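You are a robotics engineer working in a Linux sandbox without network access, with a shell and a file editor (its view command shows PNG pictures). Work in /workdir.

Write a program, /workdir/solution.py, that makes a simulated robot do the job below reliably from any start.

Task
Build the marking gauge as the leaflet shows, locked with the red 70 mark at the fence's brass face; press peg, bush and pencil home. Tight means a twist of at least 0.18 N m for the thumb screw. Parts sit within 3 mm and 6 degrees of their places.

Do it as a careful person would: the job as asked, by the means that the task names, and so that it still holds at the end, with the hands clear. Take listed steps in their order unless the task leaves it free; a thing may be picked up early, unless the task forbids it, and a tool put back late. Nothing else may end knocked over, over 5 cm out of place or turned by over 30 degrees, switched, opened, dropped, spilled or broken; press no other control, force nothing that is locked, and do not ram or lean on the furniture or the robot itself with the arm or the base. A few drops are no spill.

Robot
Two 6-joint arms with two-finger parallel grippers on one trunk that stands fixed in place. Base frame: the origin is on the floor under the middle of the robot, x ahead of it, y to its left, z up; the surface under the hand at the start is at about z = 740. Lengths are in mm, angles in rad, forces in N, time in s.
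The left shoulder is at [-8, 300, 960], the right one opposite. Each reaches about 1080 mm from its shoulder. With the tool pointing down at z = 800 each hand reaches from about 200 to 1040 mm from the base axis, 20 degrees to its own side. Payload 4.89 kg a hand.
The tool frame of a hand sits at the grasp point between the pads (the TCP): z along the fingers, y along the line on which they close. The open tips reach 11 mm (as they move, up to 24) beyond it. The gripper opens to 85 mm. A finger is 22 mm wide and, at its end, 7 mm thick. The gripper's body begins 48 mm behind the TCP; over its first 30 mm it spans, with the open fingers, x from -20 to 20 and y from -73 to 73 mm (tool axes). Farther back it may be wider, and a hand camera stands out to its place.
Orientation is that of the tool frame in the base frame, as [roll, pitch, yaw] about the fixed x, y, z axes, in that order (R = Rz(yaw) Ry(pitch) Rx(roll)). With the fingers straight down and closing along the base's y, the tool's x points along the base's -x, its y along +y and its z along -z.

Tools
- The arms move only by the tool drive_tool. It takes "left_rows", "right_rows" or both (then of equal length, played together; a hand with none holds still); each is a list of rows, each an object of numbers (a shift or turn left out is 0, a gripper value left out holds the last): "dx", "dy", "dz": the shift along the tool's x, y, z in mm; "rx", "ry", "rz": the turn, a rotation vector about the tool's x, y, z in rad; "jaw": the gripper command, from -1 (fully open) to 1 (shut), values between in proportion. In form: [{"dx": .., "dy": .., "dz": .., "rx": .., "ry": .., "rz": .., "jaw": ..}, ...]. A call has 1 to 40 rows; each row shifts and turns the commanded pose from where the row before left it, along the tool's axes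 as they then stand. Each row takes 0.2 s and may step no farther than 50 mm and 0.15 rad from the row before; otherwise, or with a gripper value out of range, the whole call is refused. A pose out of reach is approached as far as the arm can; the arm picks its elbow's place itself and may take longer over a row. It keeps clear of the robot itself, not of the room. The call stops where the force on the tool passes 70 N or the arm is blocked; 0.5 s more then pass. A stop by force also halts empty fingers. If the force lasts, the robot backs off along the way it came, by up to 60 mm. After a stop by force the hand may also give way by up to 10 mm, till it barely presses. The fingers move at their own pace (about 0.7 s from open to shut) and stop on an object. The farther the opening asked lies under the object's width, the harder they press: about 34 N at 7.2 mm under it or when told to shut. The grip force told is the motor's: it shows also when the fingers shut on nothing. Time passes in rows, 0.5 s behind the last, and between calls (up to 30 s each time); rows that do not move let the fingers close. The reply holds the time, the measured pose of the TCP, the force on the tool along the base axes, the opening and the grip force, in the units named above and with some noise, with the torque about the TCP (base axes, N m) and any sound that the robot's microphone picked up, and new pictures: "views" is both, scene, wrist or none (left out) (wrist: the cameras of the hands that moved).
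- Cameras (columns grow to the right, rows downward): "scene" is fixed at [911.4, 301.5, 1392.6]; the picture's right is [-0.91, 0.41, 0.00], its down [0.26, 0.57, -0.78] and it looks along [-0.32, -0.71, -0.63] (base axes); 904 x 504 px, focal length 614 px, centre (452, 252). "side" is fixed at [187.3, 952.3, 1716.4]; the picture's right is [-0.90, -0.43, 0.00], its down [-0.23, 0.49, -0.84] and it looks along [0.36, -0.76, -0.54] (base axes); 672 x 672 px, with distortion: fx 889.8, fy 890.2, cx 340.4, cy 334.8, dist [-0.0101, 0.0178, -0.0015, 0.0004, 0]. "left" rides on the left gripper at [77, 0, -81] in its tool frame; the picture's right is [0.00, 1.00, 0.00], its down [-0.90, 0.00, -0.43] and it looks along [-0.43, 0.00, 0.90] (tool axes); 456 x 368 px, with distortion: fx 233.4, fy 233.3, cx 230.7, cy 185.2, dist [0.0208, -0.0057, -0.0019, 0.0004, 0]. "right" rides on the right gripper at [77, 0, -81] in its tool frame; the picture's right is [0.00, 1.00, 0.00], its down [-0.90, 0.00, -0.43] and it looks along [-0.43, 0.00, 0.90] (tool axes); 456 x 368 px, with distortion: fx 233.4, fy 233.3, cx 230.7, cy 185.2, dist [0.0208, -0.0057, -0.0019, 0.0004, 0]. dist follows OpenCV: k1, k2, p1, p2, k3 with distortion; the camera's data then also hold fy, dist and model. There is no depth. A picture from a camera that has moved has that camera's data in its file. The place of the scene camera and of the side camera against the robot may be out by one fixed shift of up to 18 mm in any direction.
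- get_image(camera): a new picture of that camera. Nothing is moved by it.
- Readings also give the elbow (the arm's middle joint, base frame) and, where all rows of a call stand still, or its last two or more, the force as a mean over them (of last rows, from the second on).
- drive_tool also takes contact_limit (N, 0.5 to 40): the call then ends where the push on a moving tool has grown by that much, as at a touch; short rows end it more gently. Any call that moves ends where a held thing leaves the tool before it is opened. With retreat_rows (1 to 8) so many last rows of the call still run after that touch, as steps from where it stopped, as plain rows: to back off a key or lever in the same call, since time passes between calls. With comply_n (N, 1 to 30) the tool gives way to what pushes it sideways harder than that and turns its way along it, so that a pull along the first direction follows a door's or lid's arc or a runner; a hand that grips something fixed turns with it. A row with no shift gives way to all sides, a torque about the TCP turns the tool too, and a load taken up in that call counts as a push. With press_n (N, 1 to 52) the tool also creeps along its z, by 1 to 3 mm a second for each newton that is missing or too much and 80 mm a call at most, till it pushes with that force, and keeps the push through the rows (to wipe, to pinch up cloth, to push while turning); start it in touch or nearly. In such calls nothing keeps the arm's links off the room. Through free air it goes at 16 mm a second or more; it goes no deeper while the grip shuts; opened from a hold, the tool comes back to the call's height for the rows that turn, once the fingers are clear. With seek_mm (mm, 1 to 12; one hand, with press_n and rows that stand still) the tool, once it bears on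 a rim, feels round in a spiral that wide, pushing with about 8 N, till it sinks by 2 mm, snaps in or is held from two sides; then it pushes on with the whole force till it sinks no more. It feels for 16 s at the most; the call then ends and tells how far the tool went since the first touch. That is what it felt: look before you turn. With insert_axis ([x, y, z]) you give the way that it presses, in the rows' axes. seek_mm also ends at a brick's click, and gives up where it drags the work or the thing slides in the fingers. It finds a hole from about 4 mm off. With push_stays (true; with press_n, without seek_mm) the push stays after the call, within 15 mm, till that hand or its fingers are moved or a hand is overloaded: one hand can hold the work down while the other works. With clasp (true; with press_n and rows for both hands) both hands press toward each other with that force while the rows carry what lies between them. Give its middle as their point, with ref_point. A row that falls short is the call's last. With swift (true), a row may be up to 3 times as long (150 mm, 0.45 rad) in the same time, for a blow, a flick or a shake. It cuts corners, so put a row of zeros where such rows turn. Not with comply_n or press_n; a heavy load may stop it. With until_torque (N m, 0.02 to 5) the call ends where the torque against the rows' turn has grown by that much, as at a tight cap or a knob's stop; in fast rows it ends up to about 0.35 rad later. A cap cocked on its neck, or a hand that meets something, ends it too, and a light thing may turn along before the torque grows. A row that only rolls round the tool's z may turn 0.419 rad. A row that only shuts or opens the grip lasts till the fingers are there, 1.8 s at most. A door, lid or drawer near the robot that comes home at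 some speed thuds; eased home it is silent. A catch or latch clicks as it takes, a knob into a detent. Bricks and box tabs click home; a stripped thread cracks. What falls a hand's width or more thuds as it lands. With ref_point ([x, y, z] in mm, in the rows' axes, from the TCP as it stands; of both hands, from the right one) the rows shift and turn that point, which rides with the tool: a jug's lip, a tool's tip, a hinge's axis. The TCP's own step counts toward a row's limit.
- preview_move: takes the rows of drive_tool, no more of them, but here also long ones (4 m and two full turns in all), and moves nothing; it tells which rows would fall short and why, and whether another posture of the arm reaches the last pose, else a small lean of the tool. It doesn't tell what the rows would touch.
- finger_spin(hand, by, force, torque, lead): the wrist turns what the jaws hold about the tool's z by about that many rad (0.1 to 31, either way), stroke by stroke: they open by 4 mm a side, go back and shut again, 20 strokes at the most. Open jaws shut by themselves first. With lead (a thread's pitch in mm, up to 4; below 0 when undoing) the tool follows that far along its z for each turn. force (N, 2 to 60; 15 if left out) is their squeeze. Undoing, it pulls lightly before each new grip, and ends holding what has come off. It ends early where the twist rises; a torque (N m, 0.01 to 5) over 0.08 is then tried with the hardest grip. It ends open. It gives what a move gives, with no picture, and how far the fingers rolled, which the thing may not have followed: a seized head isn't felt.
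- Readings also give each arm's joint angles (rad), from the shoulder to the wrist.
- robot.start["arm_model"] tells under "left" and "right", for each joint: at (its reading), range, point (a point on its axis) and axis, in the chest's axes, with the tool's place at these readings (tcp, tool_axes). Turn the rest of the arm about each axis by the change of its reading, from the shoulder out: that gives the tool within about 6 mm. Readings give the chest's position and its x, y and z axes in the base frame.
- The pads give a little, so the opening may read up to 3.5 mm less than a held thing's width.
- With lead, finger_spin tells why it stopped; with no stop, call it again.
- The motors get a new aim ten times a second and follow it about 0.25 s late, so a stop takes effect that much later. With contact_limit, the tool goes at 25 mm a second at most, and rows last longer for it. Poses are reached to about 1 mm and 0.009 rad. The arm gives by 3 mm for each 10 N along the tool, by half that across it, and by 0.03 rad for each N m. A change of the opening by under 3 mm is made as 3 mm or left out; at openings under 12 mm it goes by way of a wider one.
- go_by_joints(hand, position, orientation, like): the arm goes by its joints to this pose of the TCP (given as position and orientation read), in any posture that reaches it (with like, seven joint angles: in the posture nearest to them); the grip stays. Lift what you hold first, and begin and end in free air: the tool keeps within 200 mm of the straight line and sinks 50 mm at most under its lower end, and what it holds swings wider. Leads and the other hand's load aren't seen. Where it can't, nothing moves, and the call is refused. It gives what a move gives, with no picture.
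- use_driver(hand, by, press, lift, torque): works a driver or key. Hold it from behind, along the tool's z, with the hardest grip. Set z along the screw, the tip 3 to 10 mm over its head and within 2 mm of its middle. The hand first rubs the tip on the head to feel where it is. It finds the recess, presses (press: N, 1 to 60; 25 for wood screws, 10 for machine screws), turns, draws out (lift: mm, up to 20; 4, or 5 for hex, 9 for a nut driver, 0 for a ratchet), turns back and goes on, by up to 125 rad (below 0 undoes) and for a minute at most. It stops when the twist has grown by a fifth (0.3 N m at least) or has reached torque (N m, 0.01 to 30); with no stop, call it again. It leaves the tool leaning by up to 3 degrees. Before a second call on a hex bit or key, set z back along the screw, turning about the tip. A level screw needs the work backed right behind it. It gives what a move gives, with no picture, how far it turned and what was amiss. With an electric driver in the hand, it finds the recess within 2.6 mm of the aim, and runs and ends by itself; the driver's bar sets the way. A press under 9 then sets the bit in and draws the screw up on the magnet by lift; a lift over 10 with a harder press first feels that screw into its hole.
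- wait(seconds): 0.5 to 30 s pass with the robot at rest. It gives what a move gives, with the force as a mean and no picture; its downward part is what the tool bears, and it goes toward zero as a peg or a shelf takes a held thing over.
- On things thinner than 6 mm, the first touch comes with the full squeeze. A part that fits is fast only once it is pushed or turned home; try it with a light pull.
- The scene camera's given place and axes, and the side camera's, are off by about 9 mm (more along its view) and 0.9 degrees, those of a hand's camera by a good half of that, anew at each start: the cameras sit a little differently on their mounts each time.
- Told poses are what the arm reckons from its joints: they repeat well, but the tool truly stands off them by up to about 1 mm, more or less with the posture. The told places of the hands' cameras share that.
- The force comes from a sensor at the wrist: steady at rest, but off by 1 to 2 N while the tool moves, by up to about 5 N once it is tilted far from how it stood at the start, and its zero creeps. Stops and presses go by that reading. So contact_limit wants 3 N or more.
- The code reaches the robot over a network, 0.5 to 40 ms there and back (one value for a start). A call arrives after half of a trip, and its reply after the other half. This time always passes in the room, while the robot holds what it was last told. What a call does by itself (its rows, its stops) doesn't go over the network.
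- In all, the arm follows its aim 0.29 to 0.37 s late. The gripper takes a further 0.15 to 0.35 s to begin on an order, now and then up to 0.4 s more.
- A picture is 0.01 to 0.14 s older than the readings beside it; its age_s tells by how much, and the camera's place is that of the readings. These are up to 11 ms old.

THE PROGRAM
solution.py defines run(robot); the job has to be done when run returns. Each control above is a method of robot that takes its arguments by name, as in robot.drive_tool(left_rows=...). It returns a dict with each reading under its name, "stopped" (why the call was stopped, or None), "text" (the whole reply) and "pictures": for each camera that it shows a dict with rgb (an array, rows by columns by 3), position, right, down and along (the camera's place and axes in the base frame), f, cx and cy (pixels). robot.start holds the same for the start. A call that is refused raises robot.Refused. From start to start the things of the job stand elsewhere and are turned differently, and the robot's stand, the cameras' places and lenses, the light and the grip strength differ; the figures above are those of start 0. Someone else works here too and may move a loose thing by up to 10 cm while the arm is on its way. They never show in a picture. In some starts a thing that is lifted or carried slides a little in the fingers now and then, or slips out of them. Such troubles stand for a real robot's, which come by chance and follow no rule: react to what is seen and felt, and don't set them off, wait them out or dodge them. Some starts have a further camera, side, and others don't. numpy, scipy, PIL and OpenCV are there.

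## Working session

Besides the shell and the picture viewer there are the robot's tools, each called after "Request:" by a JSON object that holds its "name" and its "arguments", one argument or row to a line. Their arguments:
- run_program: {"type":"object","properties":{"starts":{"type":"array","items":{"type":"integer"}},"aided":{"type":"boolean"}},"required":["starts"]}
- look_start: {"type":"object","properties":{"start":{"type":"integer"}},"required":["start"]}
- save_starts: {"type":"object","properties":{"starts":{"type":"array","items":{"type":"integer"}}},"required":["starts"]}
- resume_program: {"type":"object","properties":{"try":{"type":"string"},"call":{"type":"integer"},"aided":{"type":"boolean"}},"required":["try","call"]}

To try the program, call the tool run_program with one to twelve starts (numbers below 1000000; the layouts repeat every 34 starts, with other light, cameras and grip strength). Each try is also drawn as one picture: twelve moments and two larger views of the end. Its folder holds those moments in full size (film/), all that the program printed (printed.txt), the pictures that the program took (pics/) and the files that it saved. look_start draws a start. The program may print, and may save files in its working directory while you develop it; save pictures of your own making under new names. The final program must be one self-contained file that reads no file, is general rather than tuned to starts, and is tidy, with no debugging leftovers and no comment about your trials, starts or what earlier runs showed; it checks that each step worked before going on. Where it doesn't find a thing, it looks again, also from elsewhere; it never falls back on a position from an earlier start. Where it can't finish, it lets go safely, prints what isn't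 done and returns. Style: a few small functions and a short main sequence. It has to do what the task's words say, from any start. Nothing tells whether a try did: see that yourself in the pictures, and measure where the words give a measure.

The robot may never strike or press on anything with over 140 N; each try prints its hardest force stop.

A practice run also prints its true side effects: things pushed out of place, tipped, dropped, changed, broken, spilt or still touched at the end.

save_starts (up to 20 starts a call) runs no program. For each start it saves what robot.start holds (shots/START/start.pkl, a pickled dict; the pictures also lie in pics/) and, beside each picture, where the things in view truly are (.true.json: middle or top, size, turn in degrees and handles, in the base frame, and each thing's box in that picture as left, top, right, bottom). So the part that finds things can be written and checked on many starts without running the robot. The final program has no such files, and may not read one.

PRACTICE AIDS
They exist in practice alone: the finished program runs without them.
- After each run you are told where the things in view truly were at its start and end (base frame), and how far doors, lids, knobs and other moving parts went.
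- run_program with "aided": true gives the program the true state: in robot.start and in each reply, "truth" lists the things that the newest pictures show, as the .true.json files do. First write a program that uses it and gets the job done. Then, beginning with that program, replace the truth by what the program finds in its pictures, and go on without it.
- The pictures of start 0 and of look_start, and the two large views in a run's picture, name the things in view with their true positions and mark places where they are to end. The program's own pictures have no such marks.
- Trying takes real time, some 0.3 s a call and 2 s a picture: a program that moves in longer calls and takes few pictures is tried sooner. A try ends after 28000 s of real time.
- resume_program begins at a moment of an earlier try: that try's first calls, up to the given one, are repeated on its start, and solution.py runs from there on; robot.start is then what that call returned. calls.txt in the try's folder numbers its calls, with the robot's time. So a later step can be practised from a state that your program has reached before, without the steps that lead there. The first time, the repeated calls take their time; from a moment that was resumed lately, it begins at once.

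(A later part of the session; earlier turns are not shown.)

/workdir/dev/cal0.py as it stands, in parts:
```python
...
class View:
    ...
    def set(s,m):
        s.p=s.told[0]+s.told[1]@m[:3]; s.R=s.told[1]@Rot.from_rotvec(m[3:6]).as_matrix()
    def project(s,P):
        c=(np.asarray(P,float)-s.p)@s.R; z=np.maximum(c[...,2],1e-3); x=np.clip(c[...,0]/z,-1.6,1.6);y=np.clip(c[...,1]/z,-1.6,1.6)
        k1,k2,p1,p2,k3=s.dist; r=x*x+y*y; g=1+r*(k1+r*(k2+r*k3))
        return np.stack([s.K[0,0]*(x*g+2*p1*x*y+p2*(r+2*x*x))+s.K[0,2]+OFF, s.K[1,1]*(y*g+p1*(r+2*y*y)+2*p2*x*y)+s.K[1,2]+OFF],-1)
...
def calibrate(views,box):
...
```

```bash
cd /workdir; grep -E '^(dx|dy|dz|rx|ry|rz)' runs/005_start16/out.txt | awk '{k=$0; gsub(/\[[^\]]*\]$/,"",k); print k}' | cut -c1-60 | pr -2 -t -w 125; grep -E '^go' runs/005_start16/out.txt | grep -c stopped
cat > dev/m1.py <<'E'
import sys; sys.path.insert(0,'dev')
from cal0 import *
from PIL import Image,ImageDraw
np.set_printoptions(precision=2,suppress=True)
M=Rot.from_euler('xyz',[-.4445,0,np.pi/2]).as_matrix(); T=np.array([76.8,0,-81.7])
log=pickle.load(open(f'runs/005_start16/log.pkl','rb'))
V=[View(l['pic'],l['pose']) for l in log]
for v in V:
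    p,R=v.tool; v.told=(p+v.told[1]@M.T@T,v.told[1]); v.set(np.zeros(6))
import os
if os.path.exists('/tmp/x16.npy'): x=np.load('/tmp/x16.npy')
else: x=calibrate(V[2:10],(330,720,-500,-60)); np.save('/tmp/x16.npy',x)
for v,l in zip(V,log):
    if l['tag'] not in('grip','arm'): v.set(x)
def rect(v,o,a,b,ra,rb,s=6,tick=10):
    A,B=np.meshgrid(np.arange(ra[0],ra[1],1/s),np.arange(rb[1],rb[0],-1/s))
    P=np.array(o,float)+A[...,None]*np.array(a)+B[...,None]*np.array(b)
    uv=v.project(P).astype(np.float32); im=cv2.remap(v.rgb,uv[...,0],uv[...,1],cv2.INTER_CUBIC)
    im=(255*(im/255.)**.65).astype(np.uint8)
    im=Image.fromarray(im); d=ImageDraw.Draw(im)
    for t in range(-300,300,tick):
        if ra[0]<t<ra[1]: d.text(((t-ra[0])*s+2,0),str(t),fill=(0,0,255))
        if rb[0]<t<rb[1]: d.text((0,(rb[1]-t)*s),str(t),fill=(0,0,255))
        for u in range(-300,300,tick):
            X,Y=(t-ra[0])*s,(rb[1]-u)*s; d.line((X-2,Y,X+2,Y),fill=(0,255,255)); d.line((X,Y-2,X,Y+2),fill=(0,255,255))
    return im
def sheet(ims,W=1500,name='/tmp/a.png'):
    x=y=h=0; S=Image.new('RGB',(W,3000))
    for im in ims:
        if x+im.width>W: x=0;y+=h;h=0
        S.paste(im,(x,y)); x+=im.width+4; h=max(h,im.height+4)
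    S.crop((0,0,W,y+h)).save(name)
def ax(d): return np.array([np.cos(np.radians(d)),np.sin(np.radians(d)),0])
Z=np.array([0,0,1.])
if __name__=='__main__':
    f=np.array([609,-265,740.]); a=ax(108); b=ax(198)
    ims=[rect(V[10],f+15*a,b,Z,(-40,40),(-5,62)),rect(V[11],f-15*a,-b,Z,(-40,40),(-5,62)),rect(V[13],f+56*Z,b,a,(-40,40),(-25,25))]
    c=np.array([697,-110,758.]); a=ax(111); b=ax(201)
    ims+=[rect(V[14],c,a,b,(-110,110),(-20,20)),rect(V[15],c,a,b,(-110,110),(-28,28))]
    sheet(ims)
E
python3 dev/m1.py
```

```text
dx [449.4, -248.0, 950.5] [3.136, 0.003, 0.021]		       rx [452.6, -251.0, 947.8] [3.136, 0.003, 0.012]
dx [450.1, -248.2, 950.3] [3.136, 0.003, 0.021]		       rx [452.6, -251.0, 947.8] [3.136, 0.003, 0.012]
dx [450.0, -248.1, 950.3] [3.136, 0.003, 0.021]		       rx [452.1, -249.5, 947.8] [3.136, 0.003, 0.012]
dx [450.0, -248.1, 950.3] [3.136, 0.003, 0.021]		       rx [452.1, -249.5, 947.8] [3.136, 0.003, 0.012]
dx [450.0, -248.1, 950.3] [3.136, 0.003, 0.021]		       rx [452.2, -249.6, 947.8] [-3.14, -0.002, 0.011]
dx [450.0, -248.1, 950.3] [3.136, 0.003, 0.021]		       rx [452.1, -249.6, 947.8] [-3.14, 0.0, 0.012]
dx [451.0, -247.9, 950.6] [3.136, 0.003, 0.021]		       rx [452.1, -249.6, 947.8] [-3.14, 0.0, 0.012]
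dx [451.0, -247.9, 950.7] [3.136, 0.003, 0.021]		       rx [452.1, -249.6, 947.8] [-3.14, 0.0, 0.012]
dx [451.0, -247.9, 950.6] [3.136, 0.003, 0.021]		       rx [452.1, -249.6, 947.8] [-3.14, 0.0, 0.012]
dx [451.0, -247.9, 950.6] [3.136, 0.003, 0.021]		       rx [452.1, -249.6, 947.8] [-3.14, 0.0, 0.012]
dx [451.0, -247.9, 950.6] [3.136, 0.003, 0.021]		       rx [452.1, -249.6, 947.8] [-3.14, 0.0, 0.012]
dx [451.9, -248.4, 950.3] [3.136, 0.003, 0.021]		       rx [452.6, -249.2, 947.9] [-3.131, 0.002, 0.004]
dx [451.9, -248.4, 950.3] [3.136, 0.003, 0.021]		       rx [452.6, -249.1, 947.9] [-3.131, 0.002, 0.005]
dx [451.9, -248.4, 950.3] [3.136, 0.003, 0.021]		       rx [452.6, -249.1, 947.9] [-3.131, 0.002, 0.005]
dy [451.9, -248.3, 950.3] [3.136, 0.003, 0.021]		       ry [452.6, -249.1, 947.9] [-3.131, 0.002, 0.005]
dy [451.9, -248.4, 950.3] [3.136, 0.003, 0.021]		       ry [452.6, -249.1, 947.9] [-3.131, 0.002, 0.005]
dy [451.9, -248.4, 950.3] [3.136, 0.003, 0.021]		       ry [452.6, -249.1, 947.9] [-3.131, 0.002, 0.005]
dy [451.9, -248.4, 950.3] [3.136, 0.003, 0.021]		       ry [451.6, -249.0, 947.9] [-3.129, -0.009, 0.005]
dy [451.9, -248.4, 950.3] [3.136, 0.003, 0.021]		       ry [451.7, -249.0, 947.8] [-3.129, -0.007, 0.005]
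dy [451.9, -248.4, 950.3] [3.136, 0.003, 0.021]		       ry [451.7, -249.0, 947.8] [-3.129, -0.007, 0.005]
dy [451.9, -248.4, 950.3] [3.136, 0.003, 0.021]		       ry [451.7, -249.0, 947.8] [-3.129, -0.007, 0.005]
dy [452.7, -248.8, 950.7] [3.136, 0.003, 0.021]		       ry [452.5, -249.4, 947.6] [-3.133, -0.014, 0.005]
dy [452.6, -248.8, 950.7] [3.136, 0.003, 0.021]		       ry [452.6, -249.4, 947.6] [-3.133, -0.015, 0.005]
dy [452.3, -249.7, 950.6] [3.136, 0.003, 0.019]		       ry [452.6, -249.4, 947.6] [-3.133, -0.014, 0.005]
dy [452.3, -249.7, 950.6] [3.136, 0.003, 0.012]		       ry [452.5, -249.6, 947.6] [-3.126, -0.019, 0.003]
dy [452.3, -249.7, 950.6] [3.136, 0.003, 0.012]		       ry [452.5, -249.5, 947.6] [-3.126, -0.019, 0.003]
dy [452.3, -249.6, 950.6] [3.136, 0.003, 0.012]		       ry [452.4, -249.4, 947.7] [-3.131, -0.026, 0.005]
dy [452.3, -249.6, 950.6] [3.136, 0.003, 0.012]		       ry [452.4, -249.4, 947.6] [-3.131, -0.026, 0.005]
dz [452.3, -249.7, 950.6] [3.136, 0.003, 0.012]		       rz [452.0, -247.8, 947.7] [-3.131, -0.026, 0.005]
dz [452.3, -249.6, 950.6] [3.136, 0.003, 0.012]		       rz [452.0, -247.9, 947.7] [-3.131, -0.026, 0.005]
dz [452.3, -249.7, 950.6] [3.136, 0.003, 0.012]		       rz [452.0, -247.9, 947.7] [-3.131, -0.026, 0.005]
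dz [452.6, -251.1, 949.6] [3.136, 0.003, 0.01]		       rz [452.0, -247.9, 947.7] [-3.131, -0.026, -0.005]
dz [452.6, -251.0, 949.7] [3.136, 0.003, 0.012]		       rz [452.0, -247.8, 947.7] [-3.131, -0.026, -0.004]
dz [452.6, -251.0, 949.7] [3.136, 0.003, 0.012]		       rz [452.0, -247.8, 947.7] [-3.131, -0.026, -0.004]
dz [452.6, -251.0, 949.7] [3.136, 0.003, 0.012]		       rz [452.0, -247.9, 947.7] [-3.131, -0.026, -0.004]
dz [452.7, -251.0, 948.7] [3.136, 0.003, 0.012]		       rz [452.0, -247.9, 947.7] [-3.131, -0.026, -0.004]
dz [452.6, -251.0, 948.7] [3.136, 0.003, 0.012]		       rz [452.0, -247.8, 947.7] [-3.131, -0.027, -0.012]
dz [452.7, -251.0, 948.7] [3.136, 0.003, 0.012]		       rz [452.0, -247.8, 947.7] [-3.131, -0.027, -0.012]
dz [452.7, -251.0, 948.7] [3.136, 0.003, 0.012]		       rz [452.0, -247.8, 947.7] [-3.131, -0.027, -0.012]
dz [452.6, -251.0, 948.7] [3.136, 0.003, 0.012]		       rz [452.0, -247.8, 947.7] [-3.131, -0.027, -0.012]
dz [452.7, -251.0, 947.8] [3.136, 0.003, 0.012]		       rz [452.0, -247.8, 947.7] [-3.131, -0.026, -0.021]
dz [452.6, -251.0, 947.8] [3.136, 0.003, 0.012]		       rz [452.0, -247.8, 947.7] [-3.131, -0.026, -0.021]
2
817 [-1.45  6.18 -8.13] [ 1.7  4.7 -1.6] 740.48 med 0.128
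1115 [-1.47  6.14 -8.11] [ 1.6  4.9 -2.1] 740.4 med 0.114
1112 [-1.47  6.15 -8.1 ] [ 1.7  4.9 -2.2] 740.41 med 0.112
```

View /tmp/a.png

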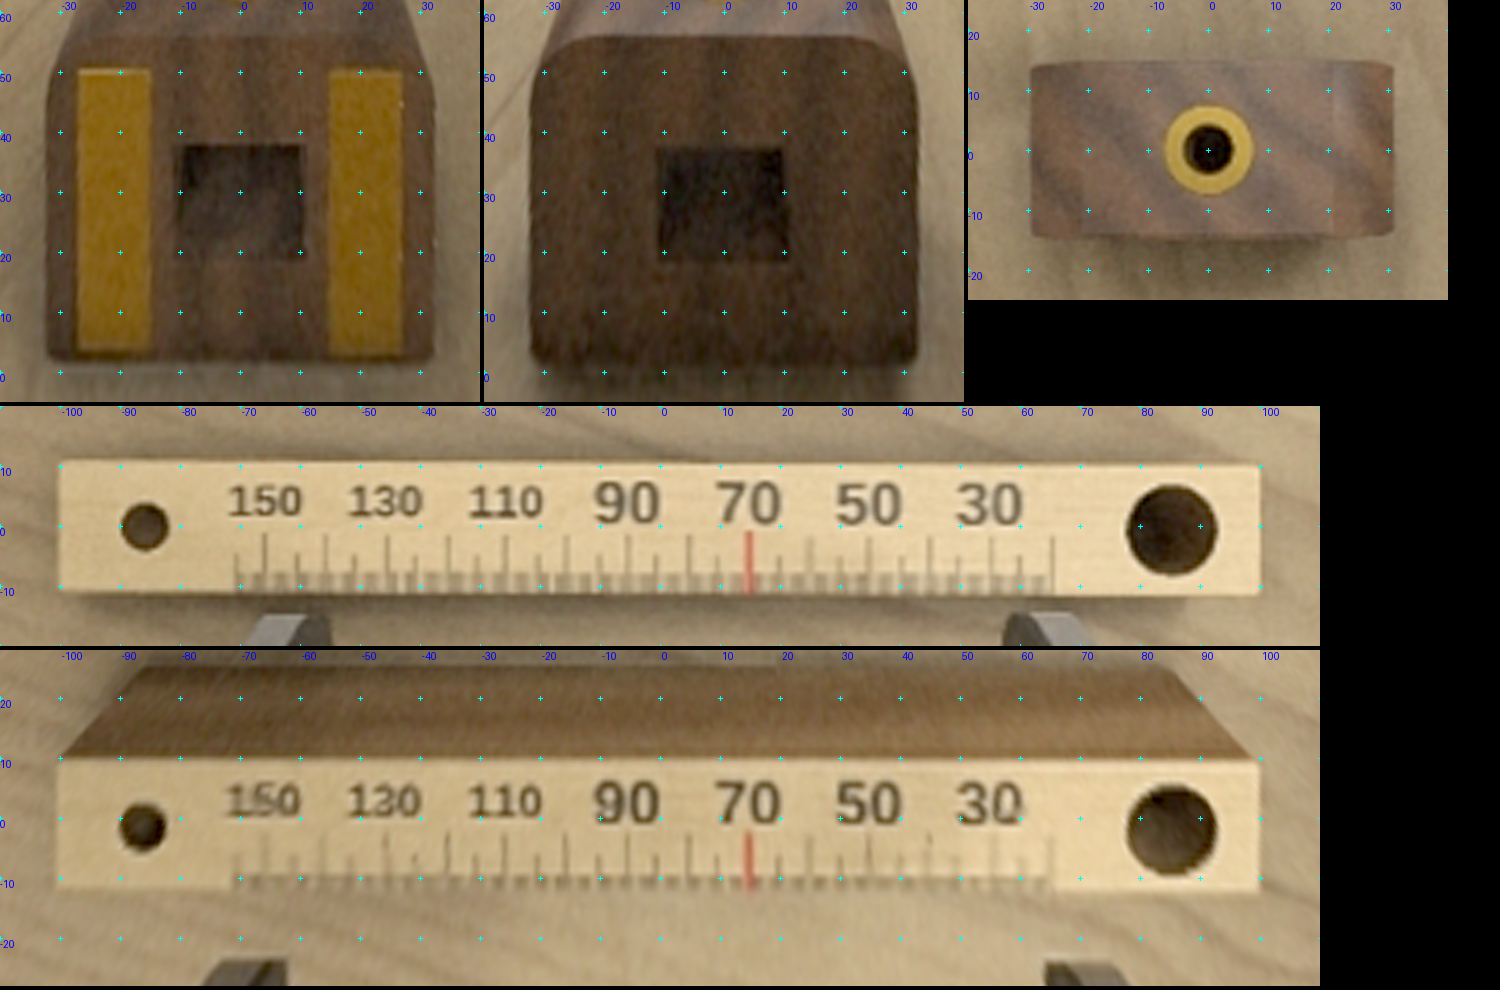

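```bash
cd /workdir; grep -E '^go' runs/005_start16/out.txt | grep -B2 -A2 stopped | cut -c1-330; grep -E '^(dx|dy|dz|rx|ry|rz)' runs/005_start16/out.txt | python3 -c "
import sys,re,numpy as np
last=None
for l in sys.stdin:
    v=np.array([float(x) for x in re.findall(r'-?\d+\.\d+',l)])
    if last is None or np.abs(v[:3]-last[:3]).max()>.25 or np.abs(v[6:]-last[6:]).max()>.0025:
        print(l[:2],v[:3],v[6:] if last is None else np.round((v[6:]-last[6:])*1000).astype(int)); last=v
"
```

```text
go right [ 701.7 -432.7  900. ] err [-0.1 -0.1  0.6] [0. 0. 0.] t 103.3 F [0.2, -0.2, -0.3] 
go right [ 750.6 -430.   900. ] err [-0.6  0.1  0.4] [-0.001 -0.003  0.005] t 105.2 F [-0.2, -1.1, 0.5] 
go right [ 750.6 -430.   839.1] err [ 0.5  1.7 10.4] [ 0.005  0.005 -0.002] t 106.4 F [0.9, -0.8, 0.3] stopped in row 2 (right hand): the arm was blocked; the commanded pose is now the measured one
go right [ 751.1 -428.3  900. ] err [ -0.3  -0.6 -36.1] [0. 0. 0.] t 108.3 F [0.2, -0.4, 0.8] stopped in row 2 (right hand): the arm was blocked (forearm on something outside); the commanded pose is now the measured one
go right [ 795.4 -360.   900. ] err [-0.8  0.3  0.3] [ 0.002 -0.001  0.003] t 110.2 F [-0.3, -0.3, -0.2] 
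go right [ 795.4 -360.   834.1] err [ 0.7 -0.7  2.6] [-0.004  0.     0.002] t 111.2 F [-0.3, -1.0, 7.8] 
dx [ 449.4 -248.   950.5] [ 0.099 -0.087  0.     2.166  2.073  1.576 -3.063]
dx [ 450.1 -248.2  950.3] [-1  1  0 -2  0  0  0]
dx [ 451.  -247.9  950.6] [ 1  4  0 -3  0  0  0]
dx [ 451.9 -248.4  950.3] [-1  0  0  0  0  0 -2]
dy [ 452.7 -248.8  950.7] [-2  2  0 -2  2  0 -2]
dy [ 452.3 -249.7  950.6] [-2 -2  0  2 -2  0 -1]
dy [ 452.3 -249.7  950.6] [0 0 0 0 0 0 8]
dz [ 452.6 -251.1  949.6] [-3  0  0  1  4  0 -3]
dz [ 452.7 -251.   948.7] [0 2 0 2 2 0 0]
dz [ 452.7 -251.   947.8] [0 1 0 2 3 0 0]
rx [ 452.1 -249.5  947.8] [3 0 0 0 0 0 3]
rx [ 452.2 -249.6  947.8] [-5 -3  0  5  7 -7 -3]
rx [ 452.6 -249.2  947.9] [-3  0  0 -2 -2 -9  2]
ry [ 451.6 -249.   947.9] [ 0 -7  0  9 13 -1  1]
ry [ 452.5 -249.4  947.6] [1 0 0 4 7 5 2]
ry [ 452.5 -249.6  947.6] [-3 -4  0  5  7 -7 -5]
ry [ 452.4 -249.4  947.7] [ 2 -3  0  3  8  5  3]
rz [ 452.  -247.8  947.7] [5 2 0 0 0 0 4]
rz [ 452.  -247.9  947.7] [0 0 0 0 0 0 9]
rz [ 452.  -247.8  947.7] [0 0 0 0 0 0 8]
rz [ 452.  -247.8  947.7] [0 0 0 0 0 0 9]
```

```bash
cd /workdir; cat > /tmp/t.py <<'E'
import sys; sys.path.insert(0,'dev')
from m1 import *
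print([(i,l['tag']) for i,l in enumerate(log)][10:])
ims=[]
for i in (25,26,27,28,29,30):
    p,R=log[i]['rp']; v=V[i]
    a=R[:,0] if abs(R[0,0])>.7 else R[:,1]
    ims.append(rect(v,p,a,-R[:,2],(-120,120) if i==25 else (-85,85),(-30,190),s=2.6,tick=20))
ims=ims[:3]+ims[3:5]
ims.append(Image.fromarray(V[31].rgb))
sheet(ims,1560)
E
python3 /tmp/t.py
```

```text
[(10, 'fence'), (11, 'fence'), (12, 'fence'), (13, 'fence'), (14, 'beam'), (15, 'beam'), (16, 'screw'), (17, 'screw'), (18, 'screw'), (19, 'bush'), (20, 'bush'), (21, 'holder'), (22, 'holder'), (23, 'holder'), (24, 'wall'), (25, 'grip'), (26, 'grip'), (27, 'grip'), (28, 'grip'), (29, 'grip'), (30, 'grip'), (31, 'arm')]
```

View /tmp/a.png

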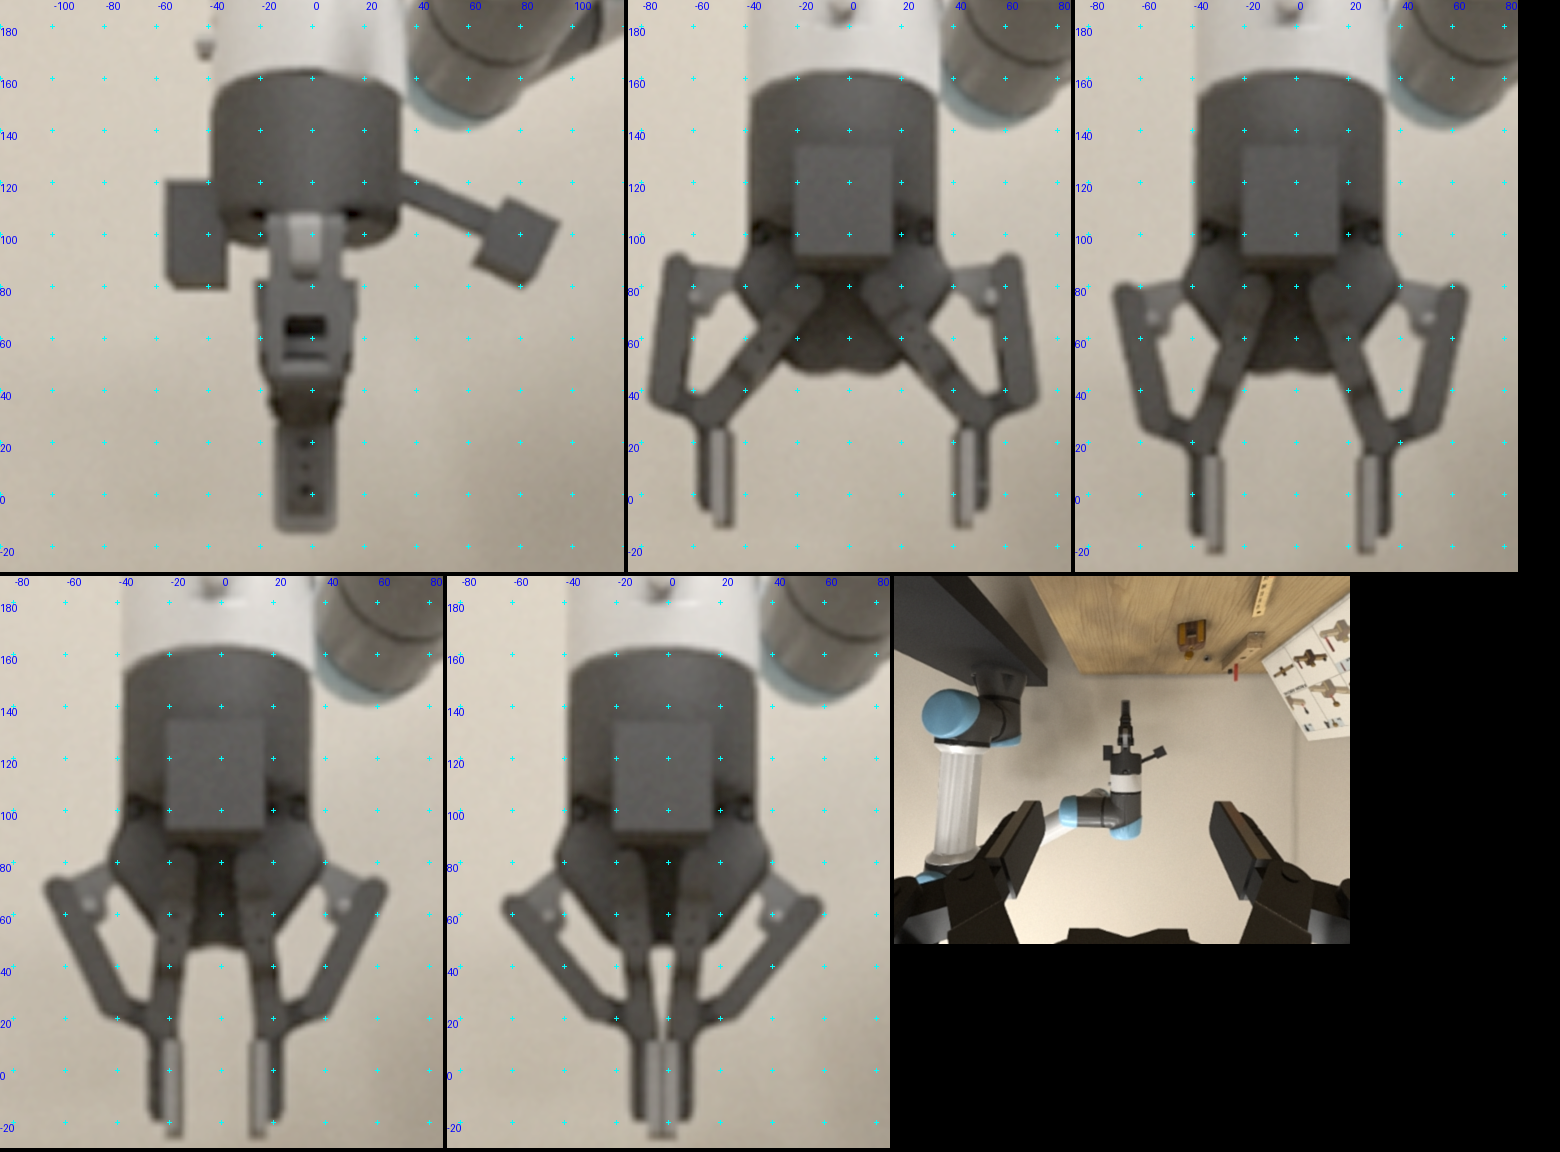

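```bash
cd /workdir; cat > /tmp/t.py <<'E'
import sys; sys.path.insert(0,'dev')
from m1 import *
ims=[]
X=ax(0);Y=ax(90)
def side(v,c,a):
    d=np.array(c)-v.p; b=np.cross(d,a); b/=np.linalg.norm(b); return rect(v,c,a,b,(-26,26),(-18,18),s=7,tick=5)
for i in (16,17): ims.append(side(V[i],(639,-413,753),ax(-87-90)) if 0 else rect(V[i],(639,-413,753),X,Y,(-26,26),(-22,22),s=7,tick=5))
for i in (19,20): ims.append(rect(V[i],(709,-438,750),X,Y,(-26,26),(-22,22),s=7,tick=5))
ims.append(rect(V[22],(785,-453,772),Y,-X,(-40,170),(-30,30),s=3.5))
ims.append(rect(V[23],(785,-453,772),Y,-X,(-40,170),(-30,30),s=3.5))
ims.append(rect(V[21],(785,-453,740),Y,Z,(-30,70),(0,100),s=4))
ims.append(rect(V[21],(768,-453,740),Y,Z,(-40,170),(-5,50),s=2.5))
ims.append(rect(V[0],(785,-453,740),Y,-X,(-220,420),(-200,300),s=.9,tick=50))
sheet(ims,1500)
E
python3 /tmp/t.py; python3 - <<'E'
import json,glob
for i in range(34):
    for f in glob.glob(f'/workdir/shots/{i}/pics/*.true.json'):
        for t in json.load(open(f))['things']:
            if 'gauge leaf' in t['name']: print(i,t);break
        else: continue
        break
E
```

```text
(no output)
```

View /tmp/a.png

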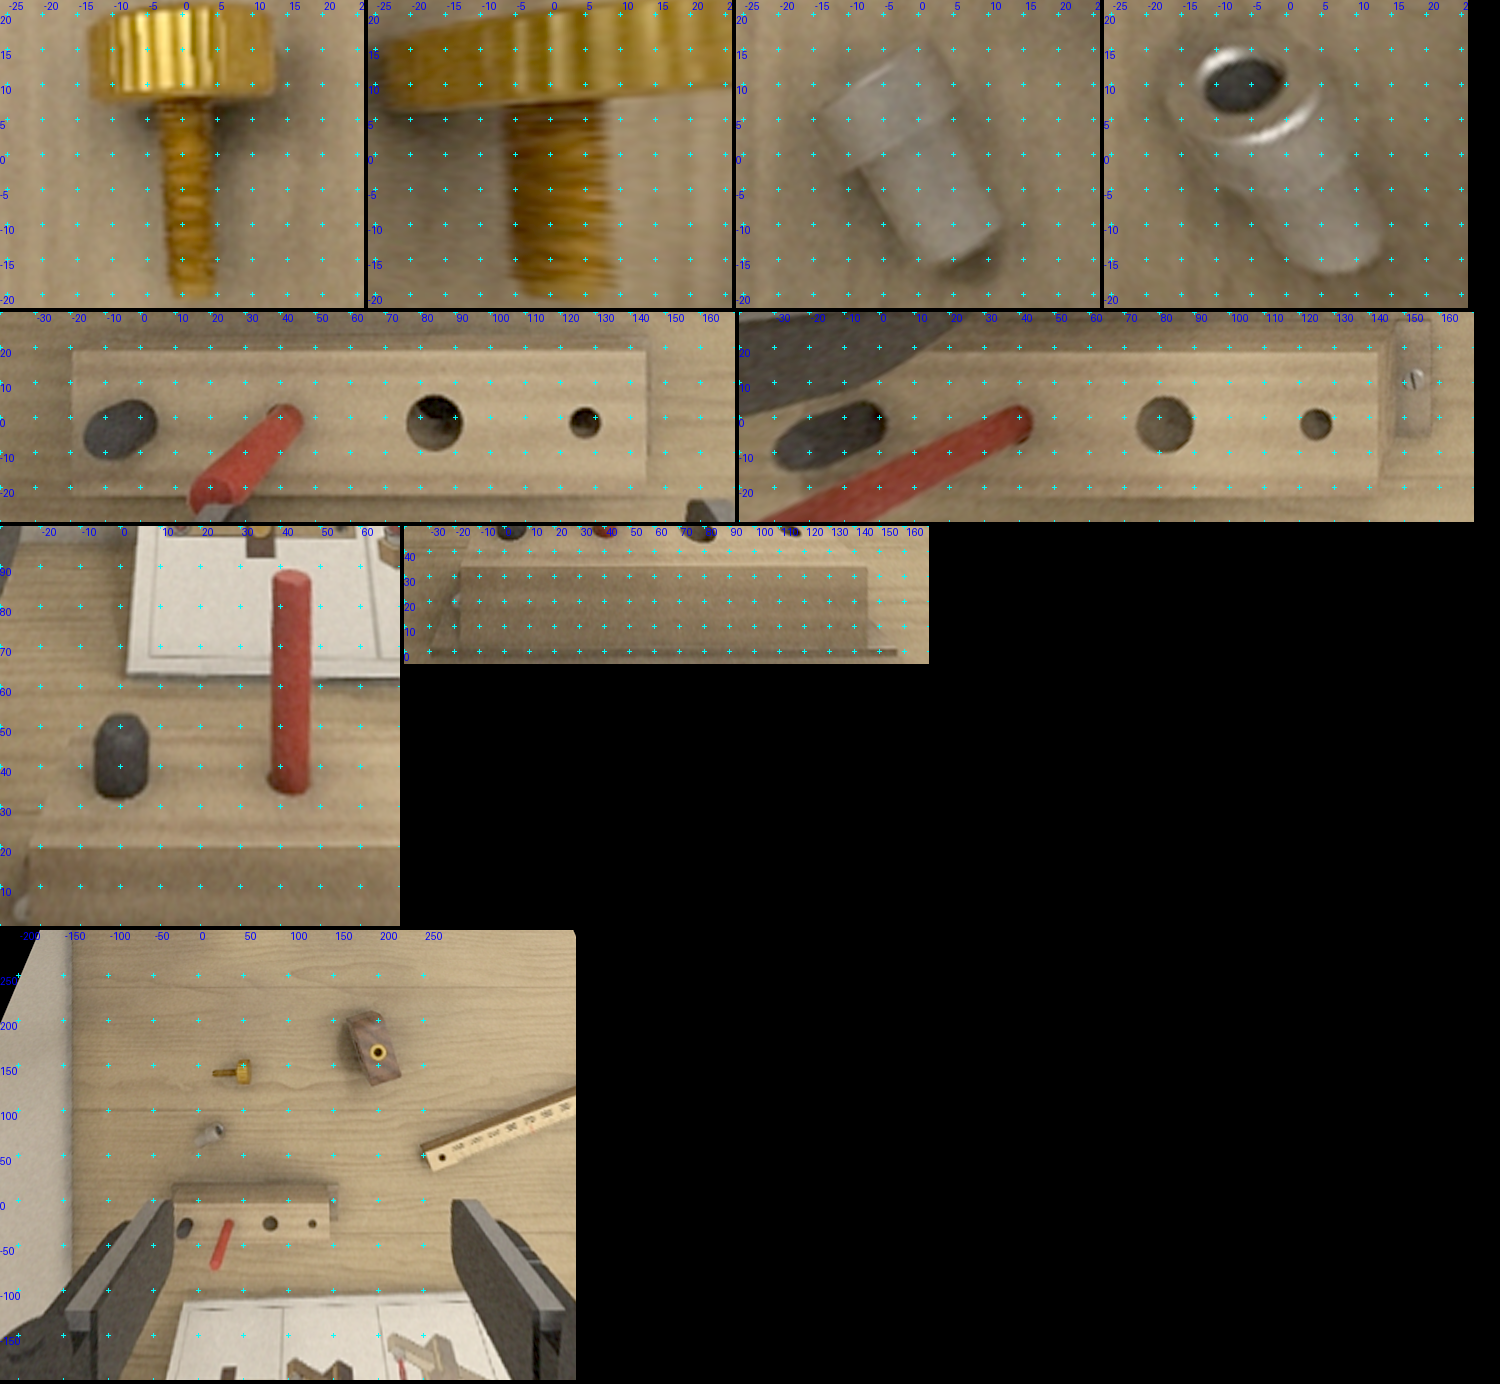

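```bash
cd /workdir; cat > /tmp/t.py <<'E'
import sys; sys.path.insert(0,'dev')
from m1 import *
import scipy.ndimage as nd
ims=[]
for d in ('004_start1','004_start3','004_start5','004_start8','005_start16'):
    lg=pickle.load(open(f'runs/{d}/log.pkl','rb'))
    print(d,[np.median(l['pic']['rgb'][:250].reshape(-1,3),0).astype(int).tolist() for l in lg[:10:2]])
    rgb=lg[1 if d in('004_start5','004_start3') else 0]['pic']['rgb']; L=np.log(cv2.GaussianBlur(rgb.astype(np.float32),(0,0),.7)+8); m=np.median(L[:250].reshape(-1,3),0); L-=m
    a=L[...,0]-L[...,1]; b=L[...,1]-L[...,2]; l=L.mean(2)
    row=[rgb]+[cv2.applyColorMap(np.clip(128+k*f,0,255).astype(np.uint8),cv2.COLORMAP_TURBO)[...,::-1] for f,k in((l,128),(a,320),(b,256))]
    if d!='004_start1': ims+=[Image.fromarray(np.ascontiguousarray(r[90:340,40:440])) for r in row]
sheet(ims,1620)
E
python3 /tmp/t.py
```

```text
004_start1 [[146, 122, 94], [153, 129, 99], [139, 117, 92], [148, 124, 97], [137, 113, 86]]
004_start3 [[147, 131, 100], [154, 138, 106], [151, 136, 105], [146, 131, 100], [141, 125, 94]]
004_start5 [[178, 157, 125], [188, 165, 130], [187, 164, 131], [193, 169, 134], [171, 148, 114]]
004_start8 [[162, 138, 103], [172, 145, 110], [182, 154, 117], [152, 127, 96], [151, 125, 92]]
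005_start16 [[145, 123, 86], [142, 118, 82], [146, 121, 84], [126, 104, 73], [124, 101, 70]]
```

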